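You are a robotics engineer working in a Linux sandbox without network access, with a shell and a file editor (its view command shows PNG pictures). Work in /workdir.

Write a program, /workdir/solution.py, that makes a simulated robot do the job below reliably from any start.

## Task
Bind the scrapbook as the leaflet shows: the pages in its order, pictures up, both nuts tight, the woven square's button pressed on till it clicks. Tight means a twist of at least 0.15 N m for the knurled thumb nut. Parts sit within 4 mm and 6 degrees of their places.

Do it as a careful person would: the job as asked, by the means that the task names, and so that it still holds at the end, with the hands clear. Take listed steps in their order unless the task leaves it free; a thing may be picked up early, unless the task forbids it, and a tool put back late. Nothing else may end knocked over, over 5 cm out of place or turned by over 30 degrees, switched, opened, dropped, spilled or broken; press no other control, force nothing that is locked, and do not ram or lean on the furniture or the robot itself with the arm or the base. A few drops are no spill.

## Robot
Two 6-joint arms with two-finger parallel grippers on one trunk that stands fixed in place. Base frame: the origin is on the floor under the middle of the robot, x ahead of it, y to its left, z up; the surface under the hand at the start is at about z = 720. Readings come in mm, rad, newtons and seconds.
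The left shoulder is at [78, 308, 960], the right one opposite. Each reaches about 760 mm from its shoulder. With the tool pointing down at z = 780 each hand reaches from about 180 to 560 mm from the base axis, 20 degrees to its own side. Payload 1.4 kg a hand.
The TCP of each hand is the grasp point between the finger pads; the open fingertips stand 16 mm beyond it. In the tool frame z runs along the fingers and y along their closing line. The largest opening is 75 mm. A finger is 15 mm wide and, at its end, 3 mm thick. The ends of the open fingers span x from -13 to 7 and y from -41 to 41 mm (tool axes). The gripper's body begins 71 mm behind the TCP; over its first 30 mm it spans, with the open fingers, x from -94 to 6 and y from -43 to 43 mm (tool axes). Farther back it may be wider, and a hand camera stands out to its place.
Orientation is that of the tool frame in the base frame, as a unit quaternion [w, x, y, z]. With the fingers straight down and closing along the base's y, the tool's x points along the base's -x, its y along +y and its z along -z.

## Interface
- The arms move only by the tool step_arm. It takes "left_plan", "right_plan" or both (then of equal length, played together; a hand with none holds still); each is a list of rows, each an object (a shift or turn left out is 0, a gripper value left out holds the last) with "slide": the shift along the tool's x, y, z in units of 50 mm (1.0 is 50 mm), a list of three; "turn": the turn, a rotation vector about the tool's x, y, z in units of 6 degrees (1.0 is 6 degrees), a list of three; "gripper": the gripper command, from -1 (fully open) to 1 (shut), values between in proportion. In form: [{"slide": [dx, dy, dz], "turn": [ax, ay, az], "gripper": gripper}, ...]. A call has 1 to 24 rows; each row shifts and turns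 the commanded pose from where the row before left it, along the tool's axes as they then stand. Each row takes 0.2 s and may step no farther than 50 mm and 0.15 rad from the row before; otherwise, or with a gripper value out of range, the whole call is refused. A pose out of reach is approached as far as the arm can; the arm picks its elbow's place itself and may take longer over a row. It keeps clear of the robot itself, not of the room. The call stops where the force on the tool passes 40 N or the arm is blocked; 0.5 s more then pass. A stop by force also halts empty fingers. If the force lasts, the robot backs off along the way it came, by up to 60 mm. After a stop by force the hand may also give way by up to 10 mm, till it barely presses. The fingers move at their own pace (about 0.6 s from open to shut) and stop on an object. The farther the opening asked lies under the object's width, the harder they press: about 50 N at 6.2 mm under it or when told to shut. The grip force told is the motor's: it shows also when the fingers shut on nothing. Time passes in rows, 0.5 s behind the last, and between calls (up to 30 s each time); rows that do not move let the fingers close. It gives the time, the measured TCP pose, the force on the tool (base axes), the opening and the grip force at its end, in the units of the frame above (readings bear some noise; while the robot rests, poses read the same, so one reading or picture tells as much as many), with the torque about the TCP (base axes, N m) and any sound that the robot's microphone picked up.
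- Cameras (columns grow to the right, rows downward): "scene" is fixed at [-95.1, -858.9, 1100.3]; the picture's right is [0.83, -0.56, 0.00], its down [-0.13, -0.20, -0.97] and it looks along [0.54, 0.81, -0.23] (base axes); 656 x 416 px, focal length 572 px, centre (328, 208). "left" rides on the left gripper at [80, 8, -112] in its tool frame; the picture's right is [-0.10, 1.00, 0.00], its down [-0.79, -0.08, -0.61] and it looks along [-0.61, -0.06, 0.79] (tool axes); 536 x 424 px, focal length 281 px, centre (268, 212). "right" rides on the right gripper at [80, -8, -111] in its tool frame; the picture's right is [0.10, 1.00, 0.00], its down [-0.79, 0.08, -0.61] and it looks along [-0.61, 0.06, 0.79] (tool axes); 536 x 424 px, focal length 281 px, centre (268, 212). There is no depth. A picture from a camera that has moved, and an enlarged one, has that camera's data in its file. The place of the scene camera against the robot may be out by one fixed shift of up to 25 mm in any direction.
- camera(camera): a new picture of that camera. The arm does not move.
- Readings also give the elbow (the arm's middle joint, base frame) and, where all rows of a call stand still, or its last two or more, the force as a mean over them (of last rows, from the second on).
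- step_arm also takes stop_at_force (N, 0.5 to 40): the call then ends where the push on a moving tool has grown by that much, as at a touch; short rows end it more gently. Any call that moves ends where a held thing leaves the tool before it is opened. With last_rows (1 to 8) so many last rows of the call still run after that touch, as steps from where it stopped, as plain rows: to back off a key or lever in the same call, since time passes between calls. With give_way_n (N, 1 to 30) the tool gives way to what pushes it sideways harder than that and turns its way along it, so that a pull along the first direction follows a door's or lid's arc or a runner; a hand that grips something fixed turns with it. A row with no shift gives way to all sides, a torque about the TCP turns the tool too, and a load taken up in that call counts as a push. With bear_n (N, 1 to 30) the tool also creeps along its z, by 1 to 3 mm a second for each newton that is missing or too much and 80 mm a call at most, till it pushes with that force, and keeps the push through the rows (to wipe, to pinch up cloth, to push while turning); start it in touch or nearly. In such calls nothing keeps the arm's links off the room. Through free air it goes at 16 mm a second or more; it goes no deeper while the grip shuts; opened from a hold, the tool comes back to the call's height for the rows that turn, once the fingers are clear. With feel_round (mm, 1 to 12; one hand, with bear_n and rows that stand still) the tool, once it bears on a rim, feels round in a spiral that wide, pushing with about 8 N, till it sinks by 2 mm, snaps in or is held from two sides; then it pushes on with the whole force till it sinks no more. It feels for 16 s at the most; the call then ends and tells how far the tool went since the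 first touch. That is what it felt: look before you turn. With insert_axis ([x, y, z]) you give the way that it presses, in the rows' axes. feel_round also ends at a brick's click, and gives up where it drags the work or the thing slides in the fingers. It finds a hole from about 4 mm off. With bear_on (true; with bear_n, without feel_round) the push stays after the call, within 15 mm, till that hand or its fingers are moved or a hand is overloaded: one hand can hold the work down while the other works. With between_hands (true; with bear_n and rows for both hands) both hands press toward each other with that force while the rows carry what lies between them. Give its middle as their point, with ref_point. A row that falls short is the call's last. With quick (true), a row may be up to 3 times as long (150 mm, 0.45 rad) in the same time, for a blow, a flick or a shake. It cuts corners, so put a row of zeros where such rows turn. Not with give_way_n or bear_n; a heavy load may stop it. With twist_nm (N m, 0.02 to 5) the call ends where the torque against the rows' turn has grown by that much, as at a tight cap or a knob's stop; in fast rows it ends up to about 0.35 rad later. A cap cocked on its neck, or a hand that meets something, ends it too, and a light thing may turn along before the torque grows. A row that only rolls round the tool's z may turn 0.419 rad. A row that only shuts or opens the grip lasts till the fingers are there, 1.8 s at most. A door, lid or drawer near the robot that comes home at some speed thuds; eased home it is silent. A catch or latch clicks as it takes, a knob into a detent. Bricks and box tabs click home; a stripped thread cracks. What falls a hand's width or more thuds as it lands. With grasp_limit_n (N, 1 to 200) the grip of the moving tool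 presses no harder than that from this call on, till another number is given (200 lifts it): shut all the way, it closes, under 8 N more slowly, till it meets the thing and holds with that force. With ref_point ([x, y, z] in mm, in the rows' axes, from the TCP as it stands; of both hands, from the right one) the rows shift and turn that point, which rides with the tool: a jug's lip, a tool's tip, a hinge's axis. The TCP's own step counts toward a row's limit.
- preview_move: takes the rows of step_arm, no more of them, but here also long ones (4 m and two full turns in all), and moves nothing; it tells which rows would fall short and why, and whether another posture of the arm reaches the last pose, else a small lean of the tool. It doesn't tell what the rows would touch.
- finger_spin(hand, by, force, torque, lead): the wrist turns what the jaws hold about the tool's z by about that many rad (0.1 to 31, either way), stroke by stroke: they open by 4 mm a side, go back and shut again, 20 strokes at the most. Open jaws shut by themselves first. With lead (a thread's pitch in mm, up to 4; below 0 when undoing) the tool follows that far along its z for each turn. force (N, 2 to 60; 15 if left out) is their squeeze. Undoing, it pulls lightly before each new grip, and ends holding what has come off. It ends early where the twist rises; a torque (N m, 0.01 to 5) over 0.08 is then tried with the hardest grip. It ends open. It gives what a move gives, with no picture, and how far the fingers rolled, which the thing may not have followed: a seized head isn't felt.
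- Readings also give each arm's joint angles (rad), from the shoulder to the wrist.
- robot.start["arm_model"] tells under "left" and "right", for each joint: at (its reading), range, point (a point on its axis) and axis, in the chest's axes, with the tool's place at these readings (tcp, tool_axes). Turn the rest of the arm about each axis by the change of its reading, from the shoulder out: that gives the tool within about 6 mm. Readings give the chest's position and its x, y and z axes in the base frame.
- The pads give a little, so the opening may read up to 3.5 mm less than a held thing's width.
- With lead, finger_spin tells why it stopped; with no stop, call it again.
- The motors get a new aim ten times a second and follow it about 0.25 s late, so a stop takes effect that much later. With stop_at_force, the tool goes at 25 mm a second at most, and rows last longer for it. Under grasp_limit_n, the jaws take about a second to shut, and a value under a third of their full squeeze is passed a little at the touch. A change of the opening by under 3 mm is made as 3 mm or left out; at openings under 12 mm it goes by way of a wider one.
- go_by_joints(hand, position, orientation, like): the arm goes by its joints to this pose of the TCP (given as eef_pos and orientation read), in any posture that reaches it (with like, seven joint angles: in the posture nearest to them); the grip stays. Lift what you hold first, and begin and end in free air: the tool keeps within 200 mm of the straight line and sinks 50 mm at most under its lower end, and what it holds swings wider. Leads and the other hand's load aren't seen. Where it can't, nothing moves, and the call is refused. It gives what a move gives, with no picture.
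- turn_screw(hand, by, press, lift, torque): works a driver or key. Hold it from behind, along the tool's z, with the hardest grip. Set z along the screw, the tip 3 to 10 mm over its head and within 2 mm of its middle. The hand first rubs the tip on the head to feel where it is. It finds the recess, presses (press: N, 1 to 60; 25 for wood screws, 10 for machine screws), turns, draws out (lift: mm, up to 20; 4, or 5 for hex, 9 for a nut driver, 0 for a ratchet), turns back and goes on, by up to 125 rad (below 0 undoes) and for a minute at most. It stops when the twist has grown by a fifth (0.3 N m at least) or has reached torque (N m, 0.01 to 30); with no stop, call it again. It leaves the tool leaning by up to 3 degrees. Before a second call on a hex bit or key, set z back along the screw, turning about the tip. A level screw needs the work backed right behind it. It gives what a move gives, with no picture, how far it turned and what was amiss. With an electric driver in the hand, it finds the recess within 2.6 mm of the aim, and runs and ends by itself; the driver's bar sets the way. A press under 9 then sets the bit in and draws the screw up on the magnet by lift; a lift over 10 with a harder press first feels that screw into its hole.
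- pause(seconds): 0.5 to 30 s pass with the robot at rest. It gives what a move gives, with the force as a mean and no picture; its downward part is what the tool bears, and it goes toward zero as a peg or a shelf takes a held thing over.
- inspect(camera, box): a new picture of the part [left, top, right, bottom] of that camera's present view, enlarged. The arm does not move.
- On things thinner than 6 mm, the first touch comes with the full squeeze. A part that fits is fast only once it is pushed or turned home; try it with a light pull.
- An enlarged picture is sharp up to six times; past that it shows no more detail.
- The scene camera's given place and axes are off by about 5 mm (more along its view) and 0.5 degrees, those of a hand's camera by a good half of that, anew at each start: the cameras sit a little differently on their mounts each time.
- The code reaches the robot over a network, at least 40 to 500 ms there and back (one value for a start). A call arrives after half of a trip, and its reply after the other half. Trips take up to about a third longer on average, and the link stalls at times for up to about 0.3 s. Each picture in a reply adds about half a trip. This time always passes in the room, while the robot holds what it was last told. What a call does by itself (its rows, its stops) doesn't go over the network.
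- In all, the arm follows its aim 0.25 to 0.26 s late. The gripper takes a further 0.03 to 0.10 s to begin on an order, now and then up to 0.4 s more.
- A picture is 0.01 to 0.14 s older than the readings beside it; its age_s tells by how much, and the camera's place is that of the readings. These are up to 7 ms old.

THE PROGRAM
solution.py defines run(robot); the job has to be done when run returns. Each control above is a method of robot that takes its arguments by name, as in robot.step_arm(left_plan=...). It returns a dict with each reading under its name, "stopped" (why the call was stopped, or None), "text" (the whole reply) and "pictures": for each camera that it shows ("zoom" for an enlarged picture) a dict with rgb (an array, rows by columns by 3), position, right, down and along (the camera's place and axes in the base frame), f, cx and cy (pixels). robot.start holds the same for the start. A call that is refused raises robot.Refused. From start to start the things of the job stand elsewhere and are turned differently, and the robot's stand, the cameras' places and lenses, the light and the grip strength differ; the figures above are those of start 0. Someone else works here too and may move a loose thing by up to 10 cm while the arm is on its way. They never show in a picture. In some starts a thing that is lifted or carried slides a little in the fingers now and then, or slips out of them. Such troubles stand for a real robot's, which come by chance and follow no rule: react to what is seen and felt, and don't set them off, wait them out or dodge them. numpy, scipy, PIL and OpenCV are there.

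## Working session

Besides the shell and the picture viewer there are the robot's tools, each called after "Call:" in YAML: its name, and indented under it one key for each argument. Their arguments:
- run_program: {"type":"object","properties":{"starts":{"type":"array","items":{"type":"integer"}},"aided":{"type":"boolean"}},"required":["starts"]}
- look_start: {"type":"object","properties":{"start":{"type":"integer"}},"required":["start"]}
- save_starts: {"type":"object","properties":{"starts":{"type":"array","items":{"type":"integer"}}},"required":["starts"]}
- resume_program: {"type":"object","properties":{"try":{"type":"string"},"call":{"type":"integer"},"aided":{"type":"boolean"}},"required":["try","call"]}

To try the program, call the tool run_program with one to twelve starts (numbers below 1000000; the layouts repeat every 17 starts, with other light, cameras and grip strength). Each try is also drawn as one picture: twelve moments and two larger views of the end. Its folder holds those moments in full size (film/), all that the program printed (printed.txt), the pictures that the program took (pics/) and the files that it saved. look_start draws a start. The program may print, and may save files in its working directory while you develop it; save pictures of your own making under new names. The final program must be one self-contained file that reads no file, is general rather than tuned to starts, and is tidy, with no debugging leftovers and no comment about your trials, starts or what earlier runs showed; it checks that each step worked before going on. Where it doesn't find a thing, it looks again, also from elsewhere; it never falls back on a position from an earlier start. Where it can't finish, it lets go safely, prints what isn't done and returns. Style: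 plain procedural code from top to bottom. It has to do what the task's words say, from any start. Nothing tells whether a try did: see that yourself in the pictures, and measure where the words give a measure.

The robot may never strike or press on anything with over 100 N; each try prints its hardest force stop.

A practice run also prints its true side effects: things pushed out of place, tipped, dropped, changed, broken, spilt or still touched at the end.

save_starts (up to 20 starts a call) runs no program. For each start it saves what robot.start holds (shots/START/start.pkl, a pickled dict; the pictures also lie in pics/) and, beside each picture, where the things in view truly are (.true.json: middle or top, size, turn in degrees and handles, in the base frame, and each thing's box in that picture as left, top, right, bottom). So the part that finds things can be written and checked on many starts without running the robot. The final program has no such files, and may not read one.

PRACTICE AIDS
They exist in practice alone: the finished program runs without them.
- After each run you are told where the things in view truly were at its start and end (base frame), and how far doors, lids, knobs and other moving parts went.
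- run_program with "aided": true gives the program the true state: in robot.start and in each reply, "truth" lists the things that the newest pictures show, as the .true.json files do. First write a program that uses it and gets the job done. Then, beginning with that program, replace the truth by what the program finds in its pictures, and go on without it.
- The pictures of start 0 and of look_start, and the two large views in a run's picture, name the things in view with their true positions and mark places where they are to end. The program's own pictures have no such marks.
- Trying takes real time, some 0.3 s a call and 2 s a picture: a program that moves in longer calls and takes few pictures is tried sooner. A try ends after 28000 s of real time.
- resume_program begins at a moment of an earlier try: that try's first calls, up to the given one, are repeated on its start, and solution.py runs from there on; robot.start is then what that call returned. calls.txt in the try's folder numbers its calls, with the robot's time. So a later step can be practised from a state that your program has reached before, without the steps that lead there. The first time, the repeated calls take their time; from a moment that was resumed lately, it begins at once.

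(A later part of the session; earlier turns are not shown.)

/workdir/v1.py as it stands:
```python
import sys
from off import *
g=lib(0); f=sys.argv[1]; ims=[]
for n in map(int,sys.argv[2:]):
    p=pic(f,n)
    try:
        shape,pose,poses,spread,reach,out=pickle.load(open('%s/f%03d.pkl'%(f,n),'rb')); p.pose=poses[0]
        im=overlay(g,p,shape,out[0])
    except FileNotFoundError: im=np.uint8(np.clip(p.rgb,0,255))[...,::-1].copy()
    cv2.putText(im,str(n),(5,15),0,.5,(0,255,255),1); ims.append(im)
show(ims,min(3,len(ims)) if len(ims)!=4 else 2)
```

```bash
cd /workdir && tac runs/034_start132/notes.txt | sed '/nut end/q' | tac | cut -c1-170; echo; tac runs/034_start133/notes.txt | sed '/nut end/q' | tac | cut -c1-170 | head -50
```

```text
1381 p205 nut end 0.85 [-0.3   0.71  0.07 -0.25  0.22 -0.  ]
1381 p205 checkpoint 12nut call 766
1381 p205 ---- nut
1397 p208 nut score 0.76 share 0.90 [ 85.15 -71.64 -16.87   0.04  -0.04   0.  ]
1397 p208 nut plan (np.float64(0.4177590488034042), 'right', np.int64(10), 25)
1410 p210   near 0.92 [-0.99  0.56 -0.83 -0.05  0.09 -0.  ]
1416 p210   grip nut 23.8 49.9
1419 p210 stopped: stopped in row 8 (right hand): the held thing left the tool; the commanded pose is now the measured one
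1419 p210 LOST right 0.0 23.8
1419 p210 ---- nut
1431 p213 nut score 0.74 share 0.80 [  81.15 -122.75  -18.56   -0.     -0.02   -0.  ]
1431 p213 nut plan (np.float64(0.4177590488034042), 'right', np.int64(0), 25)
1445 p215   near 0.69 [-0.49  0.44 -2.58 -0.05  0.06 -0.  ]
1457 p215   grip nut 22.8 50.1
1464 p217   bearings 0.67 right [-66. -40. 150.] [-0.18 -0.06  0.29  0.02 -0.    0.04]
1464 p218 post 0.57 [-0.79  0.75 -0.  ] 41.12445663344716
1466 p219   bearings 0.66 right [-67. -40. 138.] [-0.77 -0.07 -0.5   0.   -0.    0.09]
1466 p220   doubt 0.72 [29.08 -4.64 47.85 -0.07  0.15 39.62]
1466 p221   seen 0.72 [29.08 -4.64 47.85 -0.07  0.15 39.62] moved [ 1.56 -1.34 -0.49]
1466 p222   bearings 0.67 right [-67. -40. 138.] [-0.48  0.21  0.47  0.09 -0.07  0.15]
1466 p223   doubt 0.72 [28.62 -4.83 46.52 -0.13  0.31 39.62]
1466 p224   seen 0.72 [28.62 -4.83 46.52 -0.13  0.31 39.62] moved [-0.46 -0.2  -1.33]
1473 p225   bearings 0.61 right [-68. -36. 127.] [-0.35 -0.94  0.3  -0.07  0.06 -0.03]
1473 p226   doubt 0.70 [27.28  0.75 35.12  0.06 -0.12 39.97]
1473 p227   seen 0.70 [27.28  0.75 35.12  0.06 -0.12 39.97] moved [0.4  1.64 1.69]
1475 p228   bearings 0.61 right [-67. -36. 127.] [-0.24 -1.25  0.09 -0.06  0.07 -0.06]
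1475 p229   doubt 0.70 [27.47  0.93 34.97  0.08 -0.16 39.98]
1475 p230   seen 0.70 [27.47  0.93 34.97  0.08 -0.16 39.98] moved [-0.08  0.39  0.16]
1475 p230   dip 0 [0 0] [0. 0. 0.] [-3.4 -2.4  3.7]
1481 p230 turning left 10 60 -60
1493 p232   nut 0.48 [24.64 -2.26 31.57  0.26 -0.15  0.  ]
1496 p233   nut 0.49 [25.5  -0.3  32.23  0.17 -0.1   0.  ]
1500 p234   nut 0.50 [25.08 -1.76 31.99  0.29 -0.11  0.  ]
1503 p235   nut 0.46 [25.3  -0.42 31.98  0.15 -0.12 -0.  ]
1507 p235 checkpoint 13nut call 847

1364 p206 nut end 0.85 [-0.48 -0.66  0.25  0.06 -0.09  0.  ]
1364 p206 checkpoint 12nut call 776
1364 p206 ---- nut
1408 p213 nut score 0.63 share 0.92 [256.59 242.7  -16.55   0.01  -0.27  -0.  ]
1408 p213 nut plan (np.float64(0.2584811241233561), 'left', np.int64(-10), 40)
1423 p215   near 0.29 [ 3.42 -3.47  6.97 -0.01  0.26 -0.  ]
1423 p215 ---- nut
1462 p222 nut score 0.66 share 0.90 [327.46 309.56 -16.26   0.08  -0.39  -0.  ]
1462 p222 ---- nut
1484 p225 nut score 0.53 share 0.67 [327.59 299.14 -18.08  -0.14   0.03  -0.  ]
1510 p230 nut score 0.67 share 0.91 [327.68 309.55 -15.99   0.1   -0.38  -0.  ]
1510 p230 ---- nut
1532 p233 nut score 0.53 share 0.68 [327.08 298.25 -17.31  -0.13   0.05  -0.  ]
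1558 p238 nut score 0.65 share 0.90 [327.57 309.48 -15.96   0.08  -0.39  -0.  ]
1558 p238 ---- nut
1580 p241 nut score 0.51 share 0.62 [328.08 299.61 -18.41  -0.1    0.     0.  ]
1606 p246 nut score 0.66 share 0.90 [327.65 309.75 -16.05   0.09  -0.38  -0.  ]
1606 p246 checkpoint 13nut call 882
```

```bash
cd /workdir && python3 v1.py runs/034_start132 211 213 214 215 219 227 231 232 234 && cp /tmp/m.png /tmp/m1.png; python3 v1.py runs/034_start133 212 213 214 215 221 222
```

```text
(no output)
```

View /tmp/m1.png

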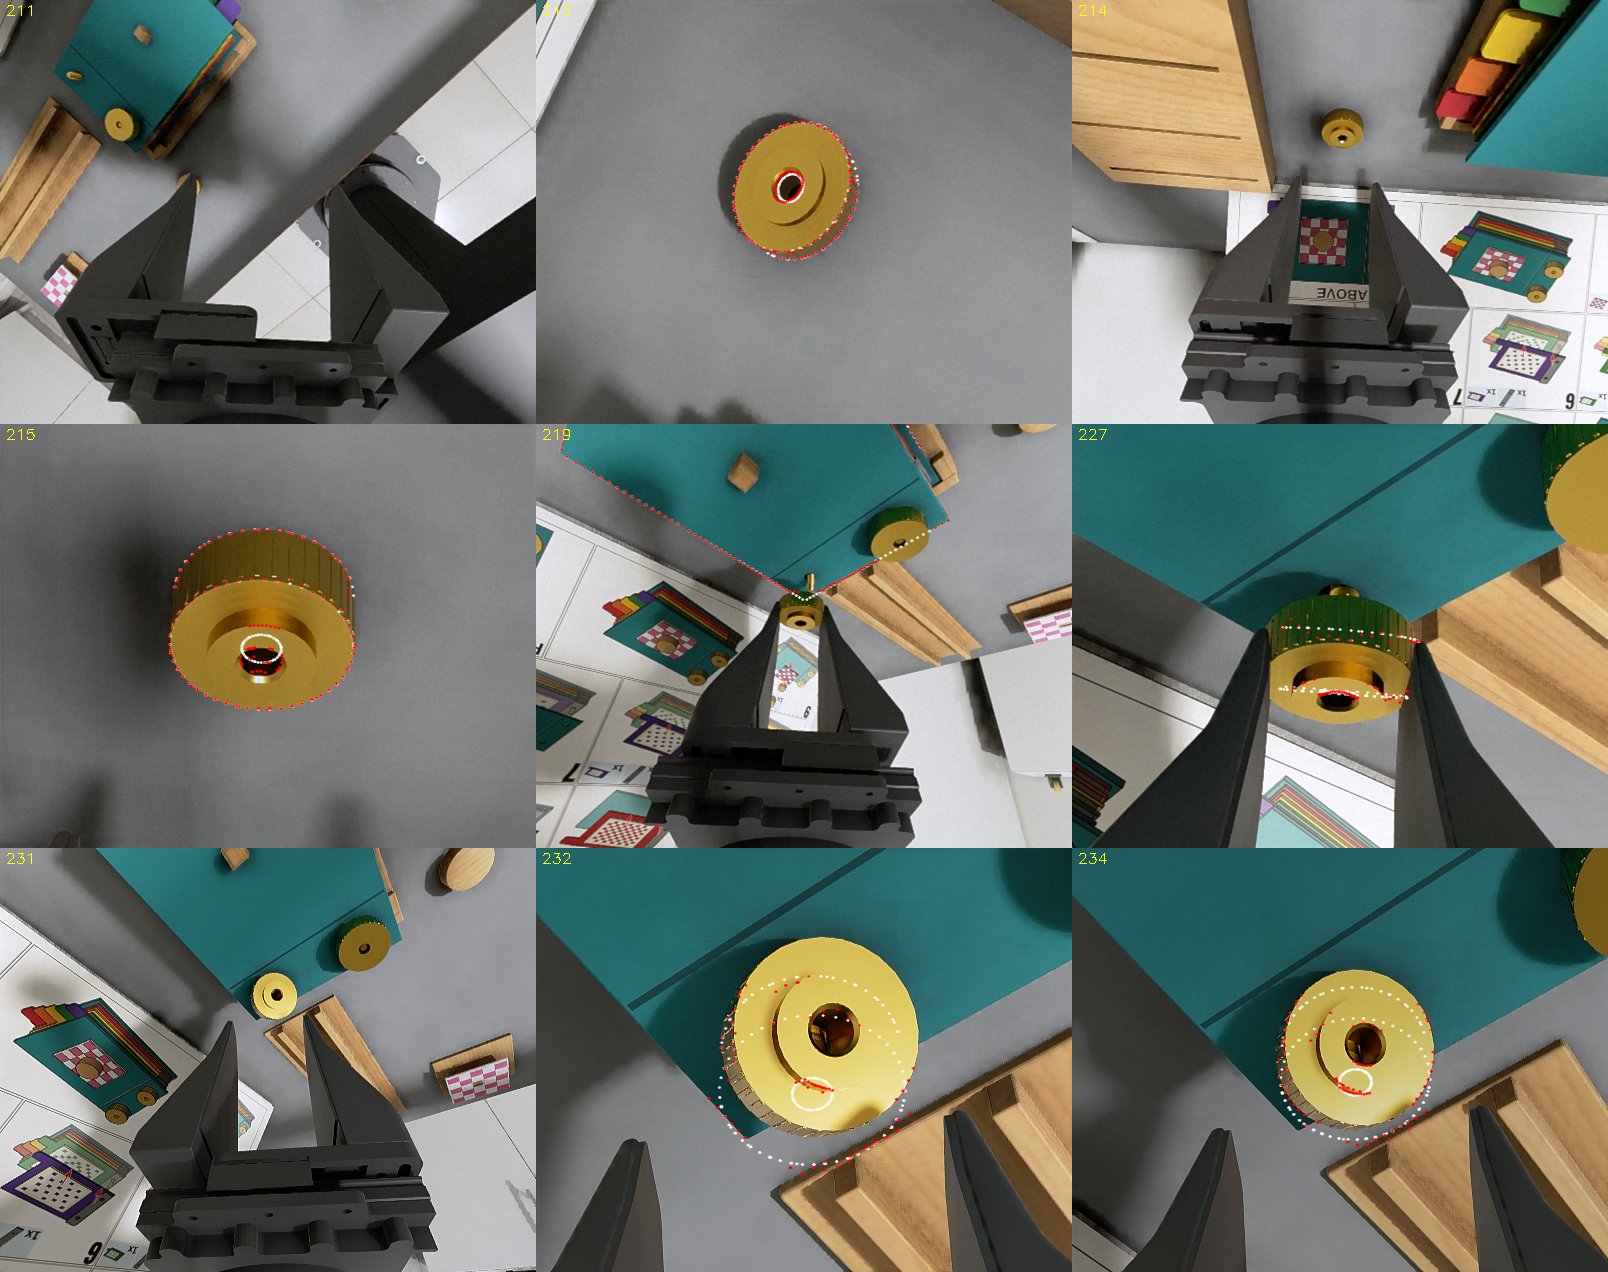

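View /tmp/m.png

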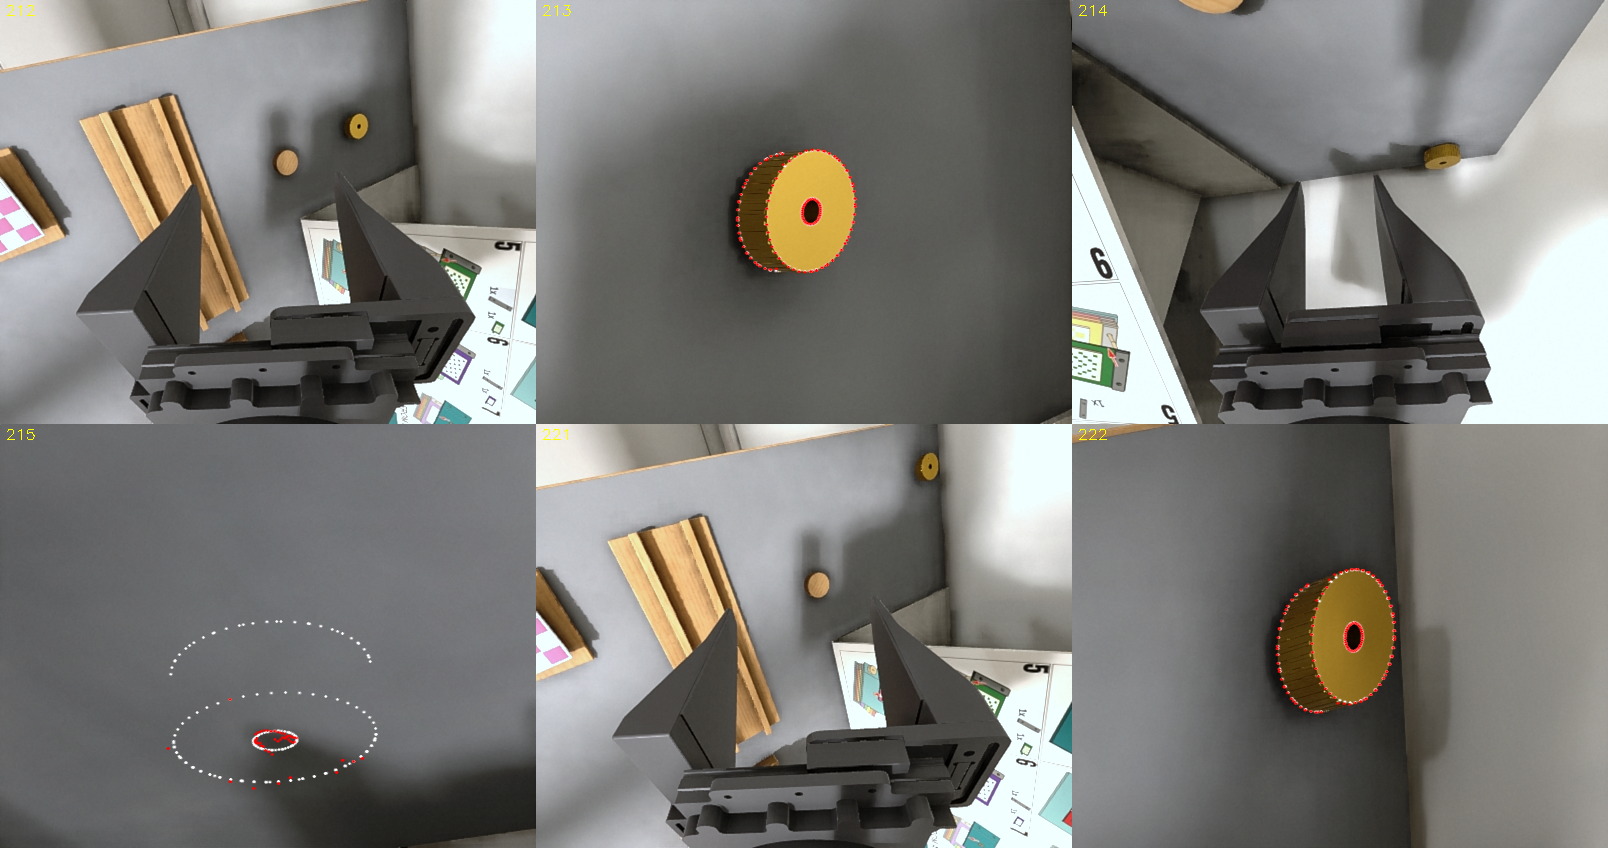

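```bash
cd /workdir && sed -n '/---- button/,$p' runs/034_start119/notes.txt | cut -c1-150 | head -12; echo;  sed -n '/---- button/,$p' runs/034_start135/notes.txt | cut -c1-150 | head -12; echo; sed -n '/---- nut/,$p' runs/034_start131/notes.txt | cut -c1-150 | head -12; echo; grep -hE "out of reach|lack|LOST|missed|heard" runs/034*/notes.txt | cut -c1-150; for s in 119 121 123 126 128 129 131 135; do echo $s; sed -n '/---- square/,/---- button/p' runs/034_start$s/notes.txt | grep -E "plan|bearings|on peg" | head -4 | cut -c1-150; sed -n '/---- square/,/---- button/p' runs/034_start$s/notes.txt | grep -B1 " dip " | grep seen | head -5 | cut -c1-150; done
```

```text
1934 p247 ---- button
1940 p249 button score 0.76 share 0.36 [ 64.73  76.28 -18.44  -0.     0.02  -0.  ]
1940 p250 button score 0.62 share 0.39 [ 130.41 -185.73  -18.14   -0.     -0.      0.  ]
1940 p251 button score 0.61 share 0.38 [ -6.7   79.9  -18.81  -0.01  -0.01   0.  ]
1956 p254 button score 0.88 share 0.83 [165.31 303.01 -18.7   -0.11   0.26   0.  ]
1956 p254 button plan (np.float64(0.3811833546774655), 'left', np.int64(-60), 30)
1972 p256   near 0.09 [-0.83 -5.11  5.43  0.12 -0.26 -0.  ]
1972 p256 ---- button
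1975 p258 button score 0.87 share 0.83 [109.14 225.08 -18.85  -0.06   0.09   0.  ]
1975 p258 button plan (np.float64(0.4226176562839641), 'left', np.int64(0), 25)
1987 p260   near 0.83 [ 1.27  2.02  0.56  0.1  -0.14 -0.  ]
1992 p260   grip button 22.6 49.4

2014 p266 ---- button
2025 p268 button score 0.89 share 0.83 [-122.56  152.6   -19.76   -0.16    0.02   -0.  ]
2025 p268 button plan (np.float64(0.849), 'right', np.int64(0), 15)
2038 p270   near 0.03 [ 5.01  1.33  4.26  0.17 -0.03 -0.  ]
2038 p270 ---- button
2046 p272 button score 0.64 share 0.37 [ 68.68  75.01 -17.18  -0.02   0.02  -0.  ]
2046 p273 button score 0.59 share 0.36 [ 70.77  73.32 -18.    -0.01   0.03   0.  ]
2049 p275 button score 0.81 share 0.21 [345.38 263.27 -18.19  -0.    -0.01  -0.  ]
2049 p276 button score 0.78 share 0.45 [-27.7   88.23 -17.75  -0.     0.01   0.  ]
2049 p277 button score 0.61 share 0.30 [ 43.7   85.05 -15.87  -0.01   0.01   0.  ]
2049 p278 button score 0.58 share 0.25 [345.26 279.93 -19.38  -0.02   0.01   0.  ]
2067 p280 button score 0.75 share 0.83 [-61.7  113.86 -19.9    0.01   0.    -0.  ]

 879 p158 ---- nut
 888 p160 nut score 0.83 share 0.89 [-151.52  106.7   -17.98   -0.07    0.02    0.  ]
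 888 p160 nut plan (np.float64(0.9), 'left', np.int64(-20), 10)
 907 p162   near 0.03 [ 6.94 -2.87  4.46  0.08 -0.   -0.  ]
 907 p162 ---- nut
 920 p164 nut score 0.80 share 0.85 [-144.25 -112.95  -17.75    0.04    0.      0.  ]
 920 p164 nut plan (np.float64(0.9), 'left', np.int64(50), 10)
 942 p166   near 0.90 [-2.15 -0.4   0.25 -0.1  -0.01 -0.  ]
 949 p166   grip nut 23.2 58.9
 957 p168   bearings 0.88 left [-129.   58.  173.] [ 0.22  1.89 -2.15 -0.17  0.47 -0.06]
 957 p169 post 0.57 [-0.03 -0.7  -0.  ] -0.011388527267061997
 958 p170   bearings 0.87 left [-129.   58.  169.] [ 0.15  1.83 -2.01 -0.17  0.44 -0.01]

 243 p050 lack right 0.11242283849168189
2253 p278 heard snap
 130 p033 lack right 0.4345939760826809
 140 p035 lack right 1.7719699885598743
 252 p050 lack right 0.010467098431838906
2331 p262 out of reach ['row 18 (row 18: the arm would meet the other arm; short by 7.0 mm and 0.035 rad)']
1419 p210 LOST right 0.0 23.8
 250 p051 lack right 0.32247070505287123
2121 p292 heard snap
119
1884 p237 square plan 0.991 90 right 20
1918 p241   bearings 0.87 left [ 44. 288. 144.] [-0.91 -1.07 -0.52 -0.57 -0.08 -1.04]
1934 p246   bearings 0.76 right [  10. -122.  151.] [ 0.01  1.85  0.04 -0.71  0.04 -0.59]
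1934 p247 on peg square 0.91 [-0.03 -1.06 -0.34  0.49  0.28  0.3 ]
1925 p244   seen 0.89 [ -3.73 -68.16  38.99  -1.51   0.04  -0.35] moved [ 1.06 -1.25  1.78]
1930 p245   seen 0.90 [ -0.25 -65.44  33.14  -1.76  -0.8    0.48] moved [-0.23 -0.05 -0.98]
121
2135 p247 square plan 0.998821873454192 0 left 40
2167 p251   bearings 0.80 right [   9. -278.  140.] [-0.38  3.77  0.29 -0.91 -0.07  1.07]
2191 p260   bearings 0.73 left [-130.   -6.  116.] [ 4.13  1.38  0.9  -0.58 -0.12  1.23]
2191 p261 on peg square 0.91 [ 0.69 -0.16 -0.53 -0.01  0.13  0.19]
2176 p256   seen 0.77 [  0.24 -66.71  36.46   0.02   0.02  -0.36] moved [0.11 0.52 0.19]
2180 p257   seen 0.74 [  0.84 -66.26  36.25   0.26  -0.12  -0.24] moved [ 0.12  0.24 -0.24]
2186 p259   seen 0.76 [ -0.05 -65.88  32.06   0.    -0.24  -0.19] moved [-0.58 -0.4   0.18]
123
2182 p255 square plan 0.991 -90 left 35
2218 p259   bearings 0.80 right [  -5. -277.  140.] [-0.88  2.43 -0.55 -1.    0.18  0.48]
2234 p264   bearings 0.85 left [  6. 127. 115.] [ 1.07 -1.93  1.4  -0.68 -0.12  0.35]
2234 p265 on peg square 0.91 [-0.33  0.63 -0.28 -0.33 -0.06  0.91]
2228 p263   seen 0.91 [ -1.55 -65.47  32.13   0.29   0.07  -0.19] moved [0.39 0.04 0.05]
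126
2177 p245 square plan 0.991 -90 left 30
2211 p249   bearings 0.80 right [  21. -277.  145.] [ 0.69  2.52 -0.76 -1.05 -0.1   1.62]
2230 p254   bearings 0.85 left [  8. 113. 123.] [ 1.9  -0.99  0.39 -0.52  0.07  1.32]
2230 p255 on peg square 0.91 [-0.3   0.85 -0.11 -0.59 -0.15 -0.53]
2220 p252   seen 0.90 [ -2.1  -68.38  38.2    0.14  -0.06  -0.31] moved [-0.57 -0.36  0.01]
2224 p253   seen 0.90 [ -0.82 -66.52  32.73   0.28   0.27  -0.64] moved [-0.59 -0.58 -0.59]
128
2000 p232 square plan 1.0 0 left 20
2031 p236   bearings 0.81 right [  42. -279.  142.] [ 0.55  3.23 -0.75 -0.72  0.03  0.06]
2279 p295   bearings 0.80 right [  41. -278.  141.] [ 2.66  1.18 -0.65 -0.73  0.08 -0.09]
2525 p353   bearings 0.80 right [ -25. -280.  139.] [ 2.14  0.88 -0.96 -0.68  0.21 -0.08]
2041 p240   seen 0.83 [ -1.18 -67.34  35.18  -0.08   0.05  -0.17] moved [-1.01 -0.95 -0.11]
2048 p242   seen 0.83 [ -1.24 -67.99  35.53  -0.16  -0.01  -0.27] moved [-0.88 -1.21 -0.33]
2055 p244   seen 0.84 [ -1.06 -67.94  35.8   -0.25   0.03   0.09] moved [ 0.05 -0.29  0.52]
2060 p245   seen 0.79 [ -0.69 -64.74  39.88   0.09   0.45  -0.14] moved [1.43 0.87 0.43]
2064 p246   seen 0.82 [ -0.45 -64.2   39.82   0.1    0.27   0.44] moved [ 0.04  0.04 -0.08]
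129
2263 p251 square plan 0.991 -90 left 35
2304 p255   bearings 0.81 right [  -3. -280.  138.] [ 0.84  1.85 -0.12 -0.93 -0.01  1.84]
2324 p261   bearings 0.84 left [  8. 118. 124.] [ 2.62 -2.67  0.92 -0.34  0.18  1.53]
2324 p262 on peg square 0.90 [-0.26  1.32 -0.23 -0.8  -0.25  0.1 ]
2312 p258   seen 0.90 [  2.07 -64.51  38.99   0.26  -0.13  -0.66] moved [0.79 0.74 0.52]
2319 p260   seen 0.89 [  0.49 -64.65  30.8    0.39  -0.35  -0.01] moved [-2.01 -0.76 -0.96]
131
1946 p240 square plan 1.0 0 left 25
1976 p244   bearings 0.80 right [ -36. -276.  137.] [ 0.79  2.15  0.39 -0.56 -0.03 -1.11]
2199 p300   bearings 0.80 right [ -36. -275.  135.] [ 2.2   0.86  1.25 -0.59 -0.07 -1.39]
2424 p356   bearings 0.80 right [  29. -274.  140.] [ 1.16  3.13  0.97 -0.53 -0.15 -1.07]
1983 p247   seen 0.82 [ -1.87 -65.61  39.47   0.28   0.33   0.07] moved [ 2.   -0.09  1.7 ]
1988 p248   seen 0.84 [ -0.01 -68.03  38.7   -0.26   0.2    0.19] moved [-0.24 -0.51  0.17]
1992 p249   seen 0.81 [ -0.53 -66.05  39.94  -0.16   0.69  -0.16] moved [ 0.15 -0.05  0.32]
1996 p250   seen 0.83 [  0.25 -66.88  39.95  -0.36   0.71  -0.32] moved [-0.21 -0.3  -0.28]
2001 p251   seen 0.81 [ -0.75 -65.47  39.92  -0.59   1.28  -0.13] moved [ 0.32 -0.09  0.84]
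135
1950 p253 square plan 0.8487837729043577 0 left 45
1989 p257   bearings 0.80 right [ -23. -271.  141.] [ 0.56  2.76 -0.06 -0.85  0.12  0.4 ]
2014 p265   bearings 0.73 left [-136.   -5.   91.] [ 2.7   1.29  1.01 -0.47  0.13  0.48]
2014 p266 on peg square 0.84 [ 0.53  0.24 -0.41 -0.18 -0.16 -0.18]
1996 p260   seen 0.78 [ -1.49 -66.41  36.65   0.15  -0.18  -0.24] moved [-0.09 -0.38  0.19]
2000 p261   seen 0.77 [ -1.67 -66.42  36.94  -0.06  -0.13   0.11] moved [-0.08 -0.04  0.09]
2004 p262   seen 0.80 [ -1.74 -66.22  37.07  -0.04  -0.19   0.03] moved [-0.39 -0.21  0.11]
2010 p264   seen 0.83 [ -2.03 -64.79  32.    -0.31  -0.15   0.17] moved [-1.41 -0.88 -0.44]
```

```bash
cd /workdir && sed -n '/---- square/,$p' runs/034_start128/notes.txt | cut -c1-150 | head -32; python3 v1.py runs/034_start128 234 235 236 238 239 240 244 245 246
```

```text
1994 p230 ---- square
2000 p232 square score 0.84 share 0.91 [-78.84 282.16  -2.34   0.01  -0.02   4.04]
2000 p232 square plan 1.0 0 left 20
2008 p234   near 0.90 [ 2.53  0.27 -0.81 -0.03 -0.11 -0.43]
2016 p234   grip square 53.6 9.6
2031 p236   bearings 0.81 right [  42. -279.  142.] [ 0.55  3.23 -0.75 -0.72  0.03  0.06]
2034 p237   seen 0.82 [ -3.04 -66.72  52.05   0.86   0.17   0.49] moved [-2.58 -0.65  0.42]
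2034 p238   seen 0.84 [ -3.04 -66.67  52.08   1.17   0.26   0.61] moved [0.01 0.05 0.03]
2039 p239   seen 0.81 [ -1.22 -67.79  35.54  -0.15   0.17  -0.29] moved [ 0.23 -0.7   0.11]
2041 p240   seen 0.83 [ -1.18 -67.34  35.18  -0.08   0.05  -0.17] moved [-1.01 -0.95 -0.11]
2041 p240   dip 0 [0 0] [0. 0. 0.] [1.4 0.4 6.1]
2046 p241   seen 0.83 [ -1.3  -68.06  35.82  -0.04   0.18  -0.29] moved [ 0.72 -0.15  0.58]
2048 p242   seen 0.83 [ -1.24 -67.99  35.53  -0.16  -0.01  -0.27] moved [-0.88 -1.21 -0.33]
2048 p242   dip 1 [0 0] [0.16 1.21 0.17] [ 2.1 -2.1  5.4]
2053 p243   seen 0.84 [ -1.1  -68.16  36.07  -0.21   0.07   0.08] moved [ 0.28 -0.35  0.04]
2055 p244   seen 0.84 [ -1.06 -67.94  35.8   -0.25   0.03   0.09] moved [ 0.05 -0.29  0.52]
2055 p244   dip 2 [0 0] [0.29 2.28 0.33] [ 0.8 -1.9  5.7]
2060 p245   seen 0.79 [ -0.69 -64.74  39.88   0.09   0.45  -0.14] moved [1.43 0.87 0.43]
2060 p245   dip 3 [0.49 0.35] [0.33 3.34 0.31] [-1.4  1.6  5.2]
2064 p246   seen 0.82 [ -0.45 -64.2   39.82   0.1    0.27   0.44] moved [ 0.04  0.04 -0.08]
2064 p246   dip 4 [-0.19  0.57] [0.44 2.97 0.41] [-0.7  1.5  5.1]
2069 p247   seen 0.80 [ -1.04 -64.57  39.71   0.12   0.44   0.23] moved [-0.05  0.12 -0.08]
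2069 p247   dip 5 [-0.6  0. ] [0.08 2.44 0.21] [-0.3  1.4  5.7]
2074 p248   seen 0.80 [ -1.64 -65.46  39.69  -0.01   0.54   0.06] moved [-0.08  0.23 -0.02]
2074 p248   dip 6 [-0.19 -0.57] [-0.18  1.81  0.13] [-0.1  1.4  5.7]
2079 p249   seen 0.80 [ -0.27 -66.61  39.55  -0.15   0.36  -0.05] moved [-0.15 -0.11 -0.28]
2079 p249   dip 7 [ 0.49 -0.35] [0.06 1.34 0.12] [0.3 0.6 5.5]
2083 p250   seen 0.81 [ -0.49 -66.42  39.56  -0.04   0.49   0.03] moved [-0.12 -0.12 -0.06]
2083 p250   dip 8 [ 1.11 -0.46] [-0.05  1.55  0.17] [-0.5  0.5  4.8]
2088 p251   seen 0.80 [ -1.1  -66.73  39.65   0.06   0.79  -0.12] moved [0.25 0.09 0.52]
2088 p251   dip 9 [ 0.46 -1.11] [0.26 1.61 0.18] [-1.2  0.   5.5]
2093 p252   seen 0.81 [ -0.9  -66.2   39.7    0.11   0.46   0.36] moved [ 0.1   0.2  -0.06]
```

View /tmp/m.png

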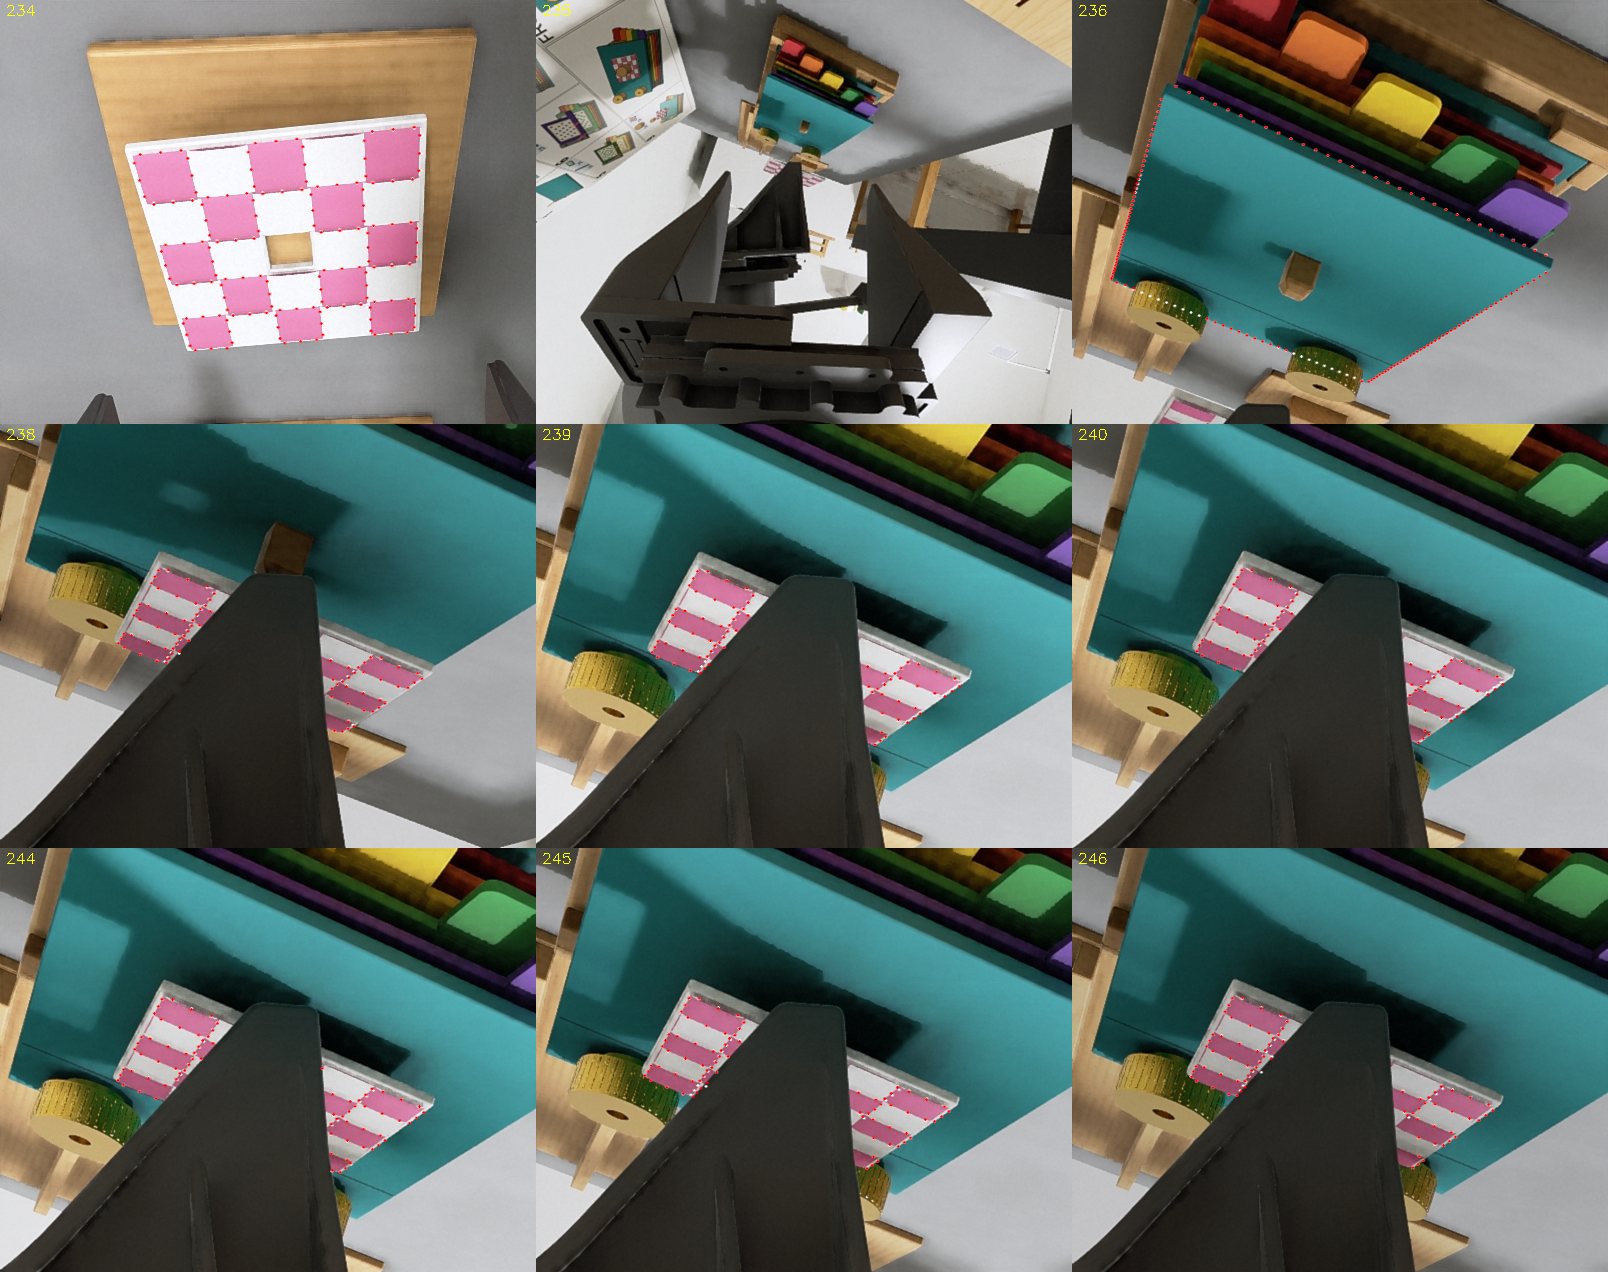

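```bash
cd /workdir && grep -n -B8 -A3 -- "-9.2" runs/034_start128/notes.txt | cut -c1-150 | head -24; python3 - <<'EOF'
import re,glob,numpy as np
np.set_printoptions(precision=1,suppress=True)
for f in sorted(glob.glob('/workdir/runs/03[24]_start*/notes.txt')):
    out=[]
    for l in open(f):
        if '----' in l: kind=l.split()[-1]; first=True
        m=re.search(r'p(\d+)\s+seen (\S+) \[(.*?)\] moved \[(.*?)\]',l)
        if m:
            mv=np.array(m[4].split(),float); p=np.array(m[3].split(),float)
            if kind in 'red orange yellow green purple'.split() and first: mv-=[3,-2.5,-.5]
            if np.linalg.norm(mv)>4.5 and '107' not in f: out.append('%s p%s%s %s %s'%(kind,m[1],'F' if first else '',m[2],mv))
            first=False
    print(f[14:26],*out[:6],sep=' | ')
EOF
```

```text
032_start102
032_start103 | purple p117F 0.91 [-3.2  2.6 -2. ]
032_start104 | red p043F 0.92 [-4.9  0.9 -1.9]
032_start105
032_start106 | spacer p092F 0.91 [-0.4  2.3 -4.1]
032_start107
032_start108
032_start112
032_start113
032_start116 | spacer p055F 0.62 [-8.5 -0.4  1.4] | spacer p057 0.62 [ 5.2 -0.4 -1.4] | spacer p058 0.93 [ 6.1  2.  -2.6] | cover p159F 0.86 [ 1.7 -4.1  1.9]
032_start117
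032_start118 | red p043F 0.94 [ 0.1 -7.2 -1.6]
034_start119 | red p043F 0.94 [5.  1.1 0.6]
034_start121 | orange p062F 0.87 [-0.3  6.3 -2.1]
034_start123 | nut p204F 0.81 [-0.8  5.5 -1.1]
034_start124
034_start126
034_start127
034_start128 | spacer p076 0.81 [ 0.1 -1.6 -9.2] | yellow p082F 0.94 [-6.6  5.3 -3. ] | green p102F 0.94 [-5.3  6.  -2.1]
034_start129
034_start131
034_start132
034_start133
034_start135
```

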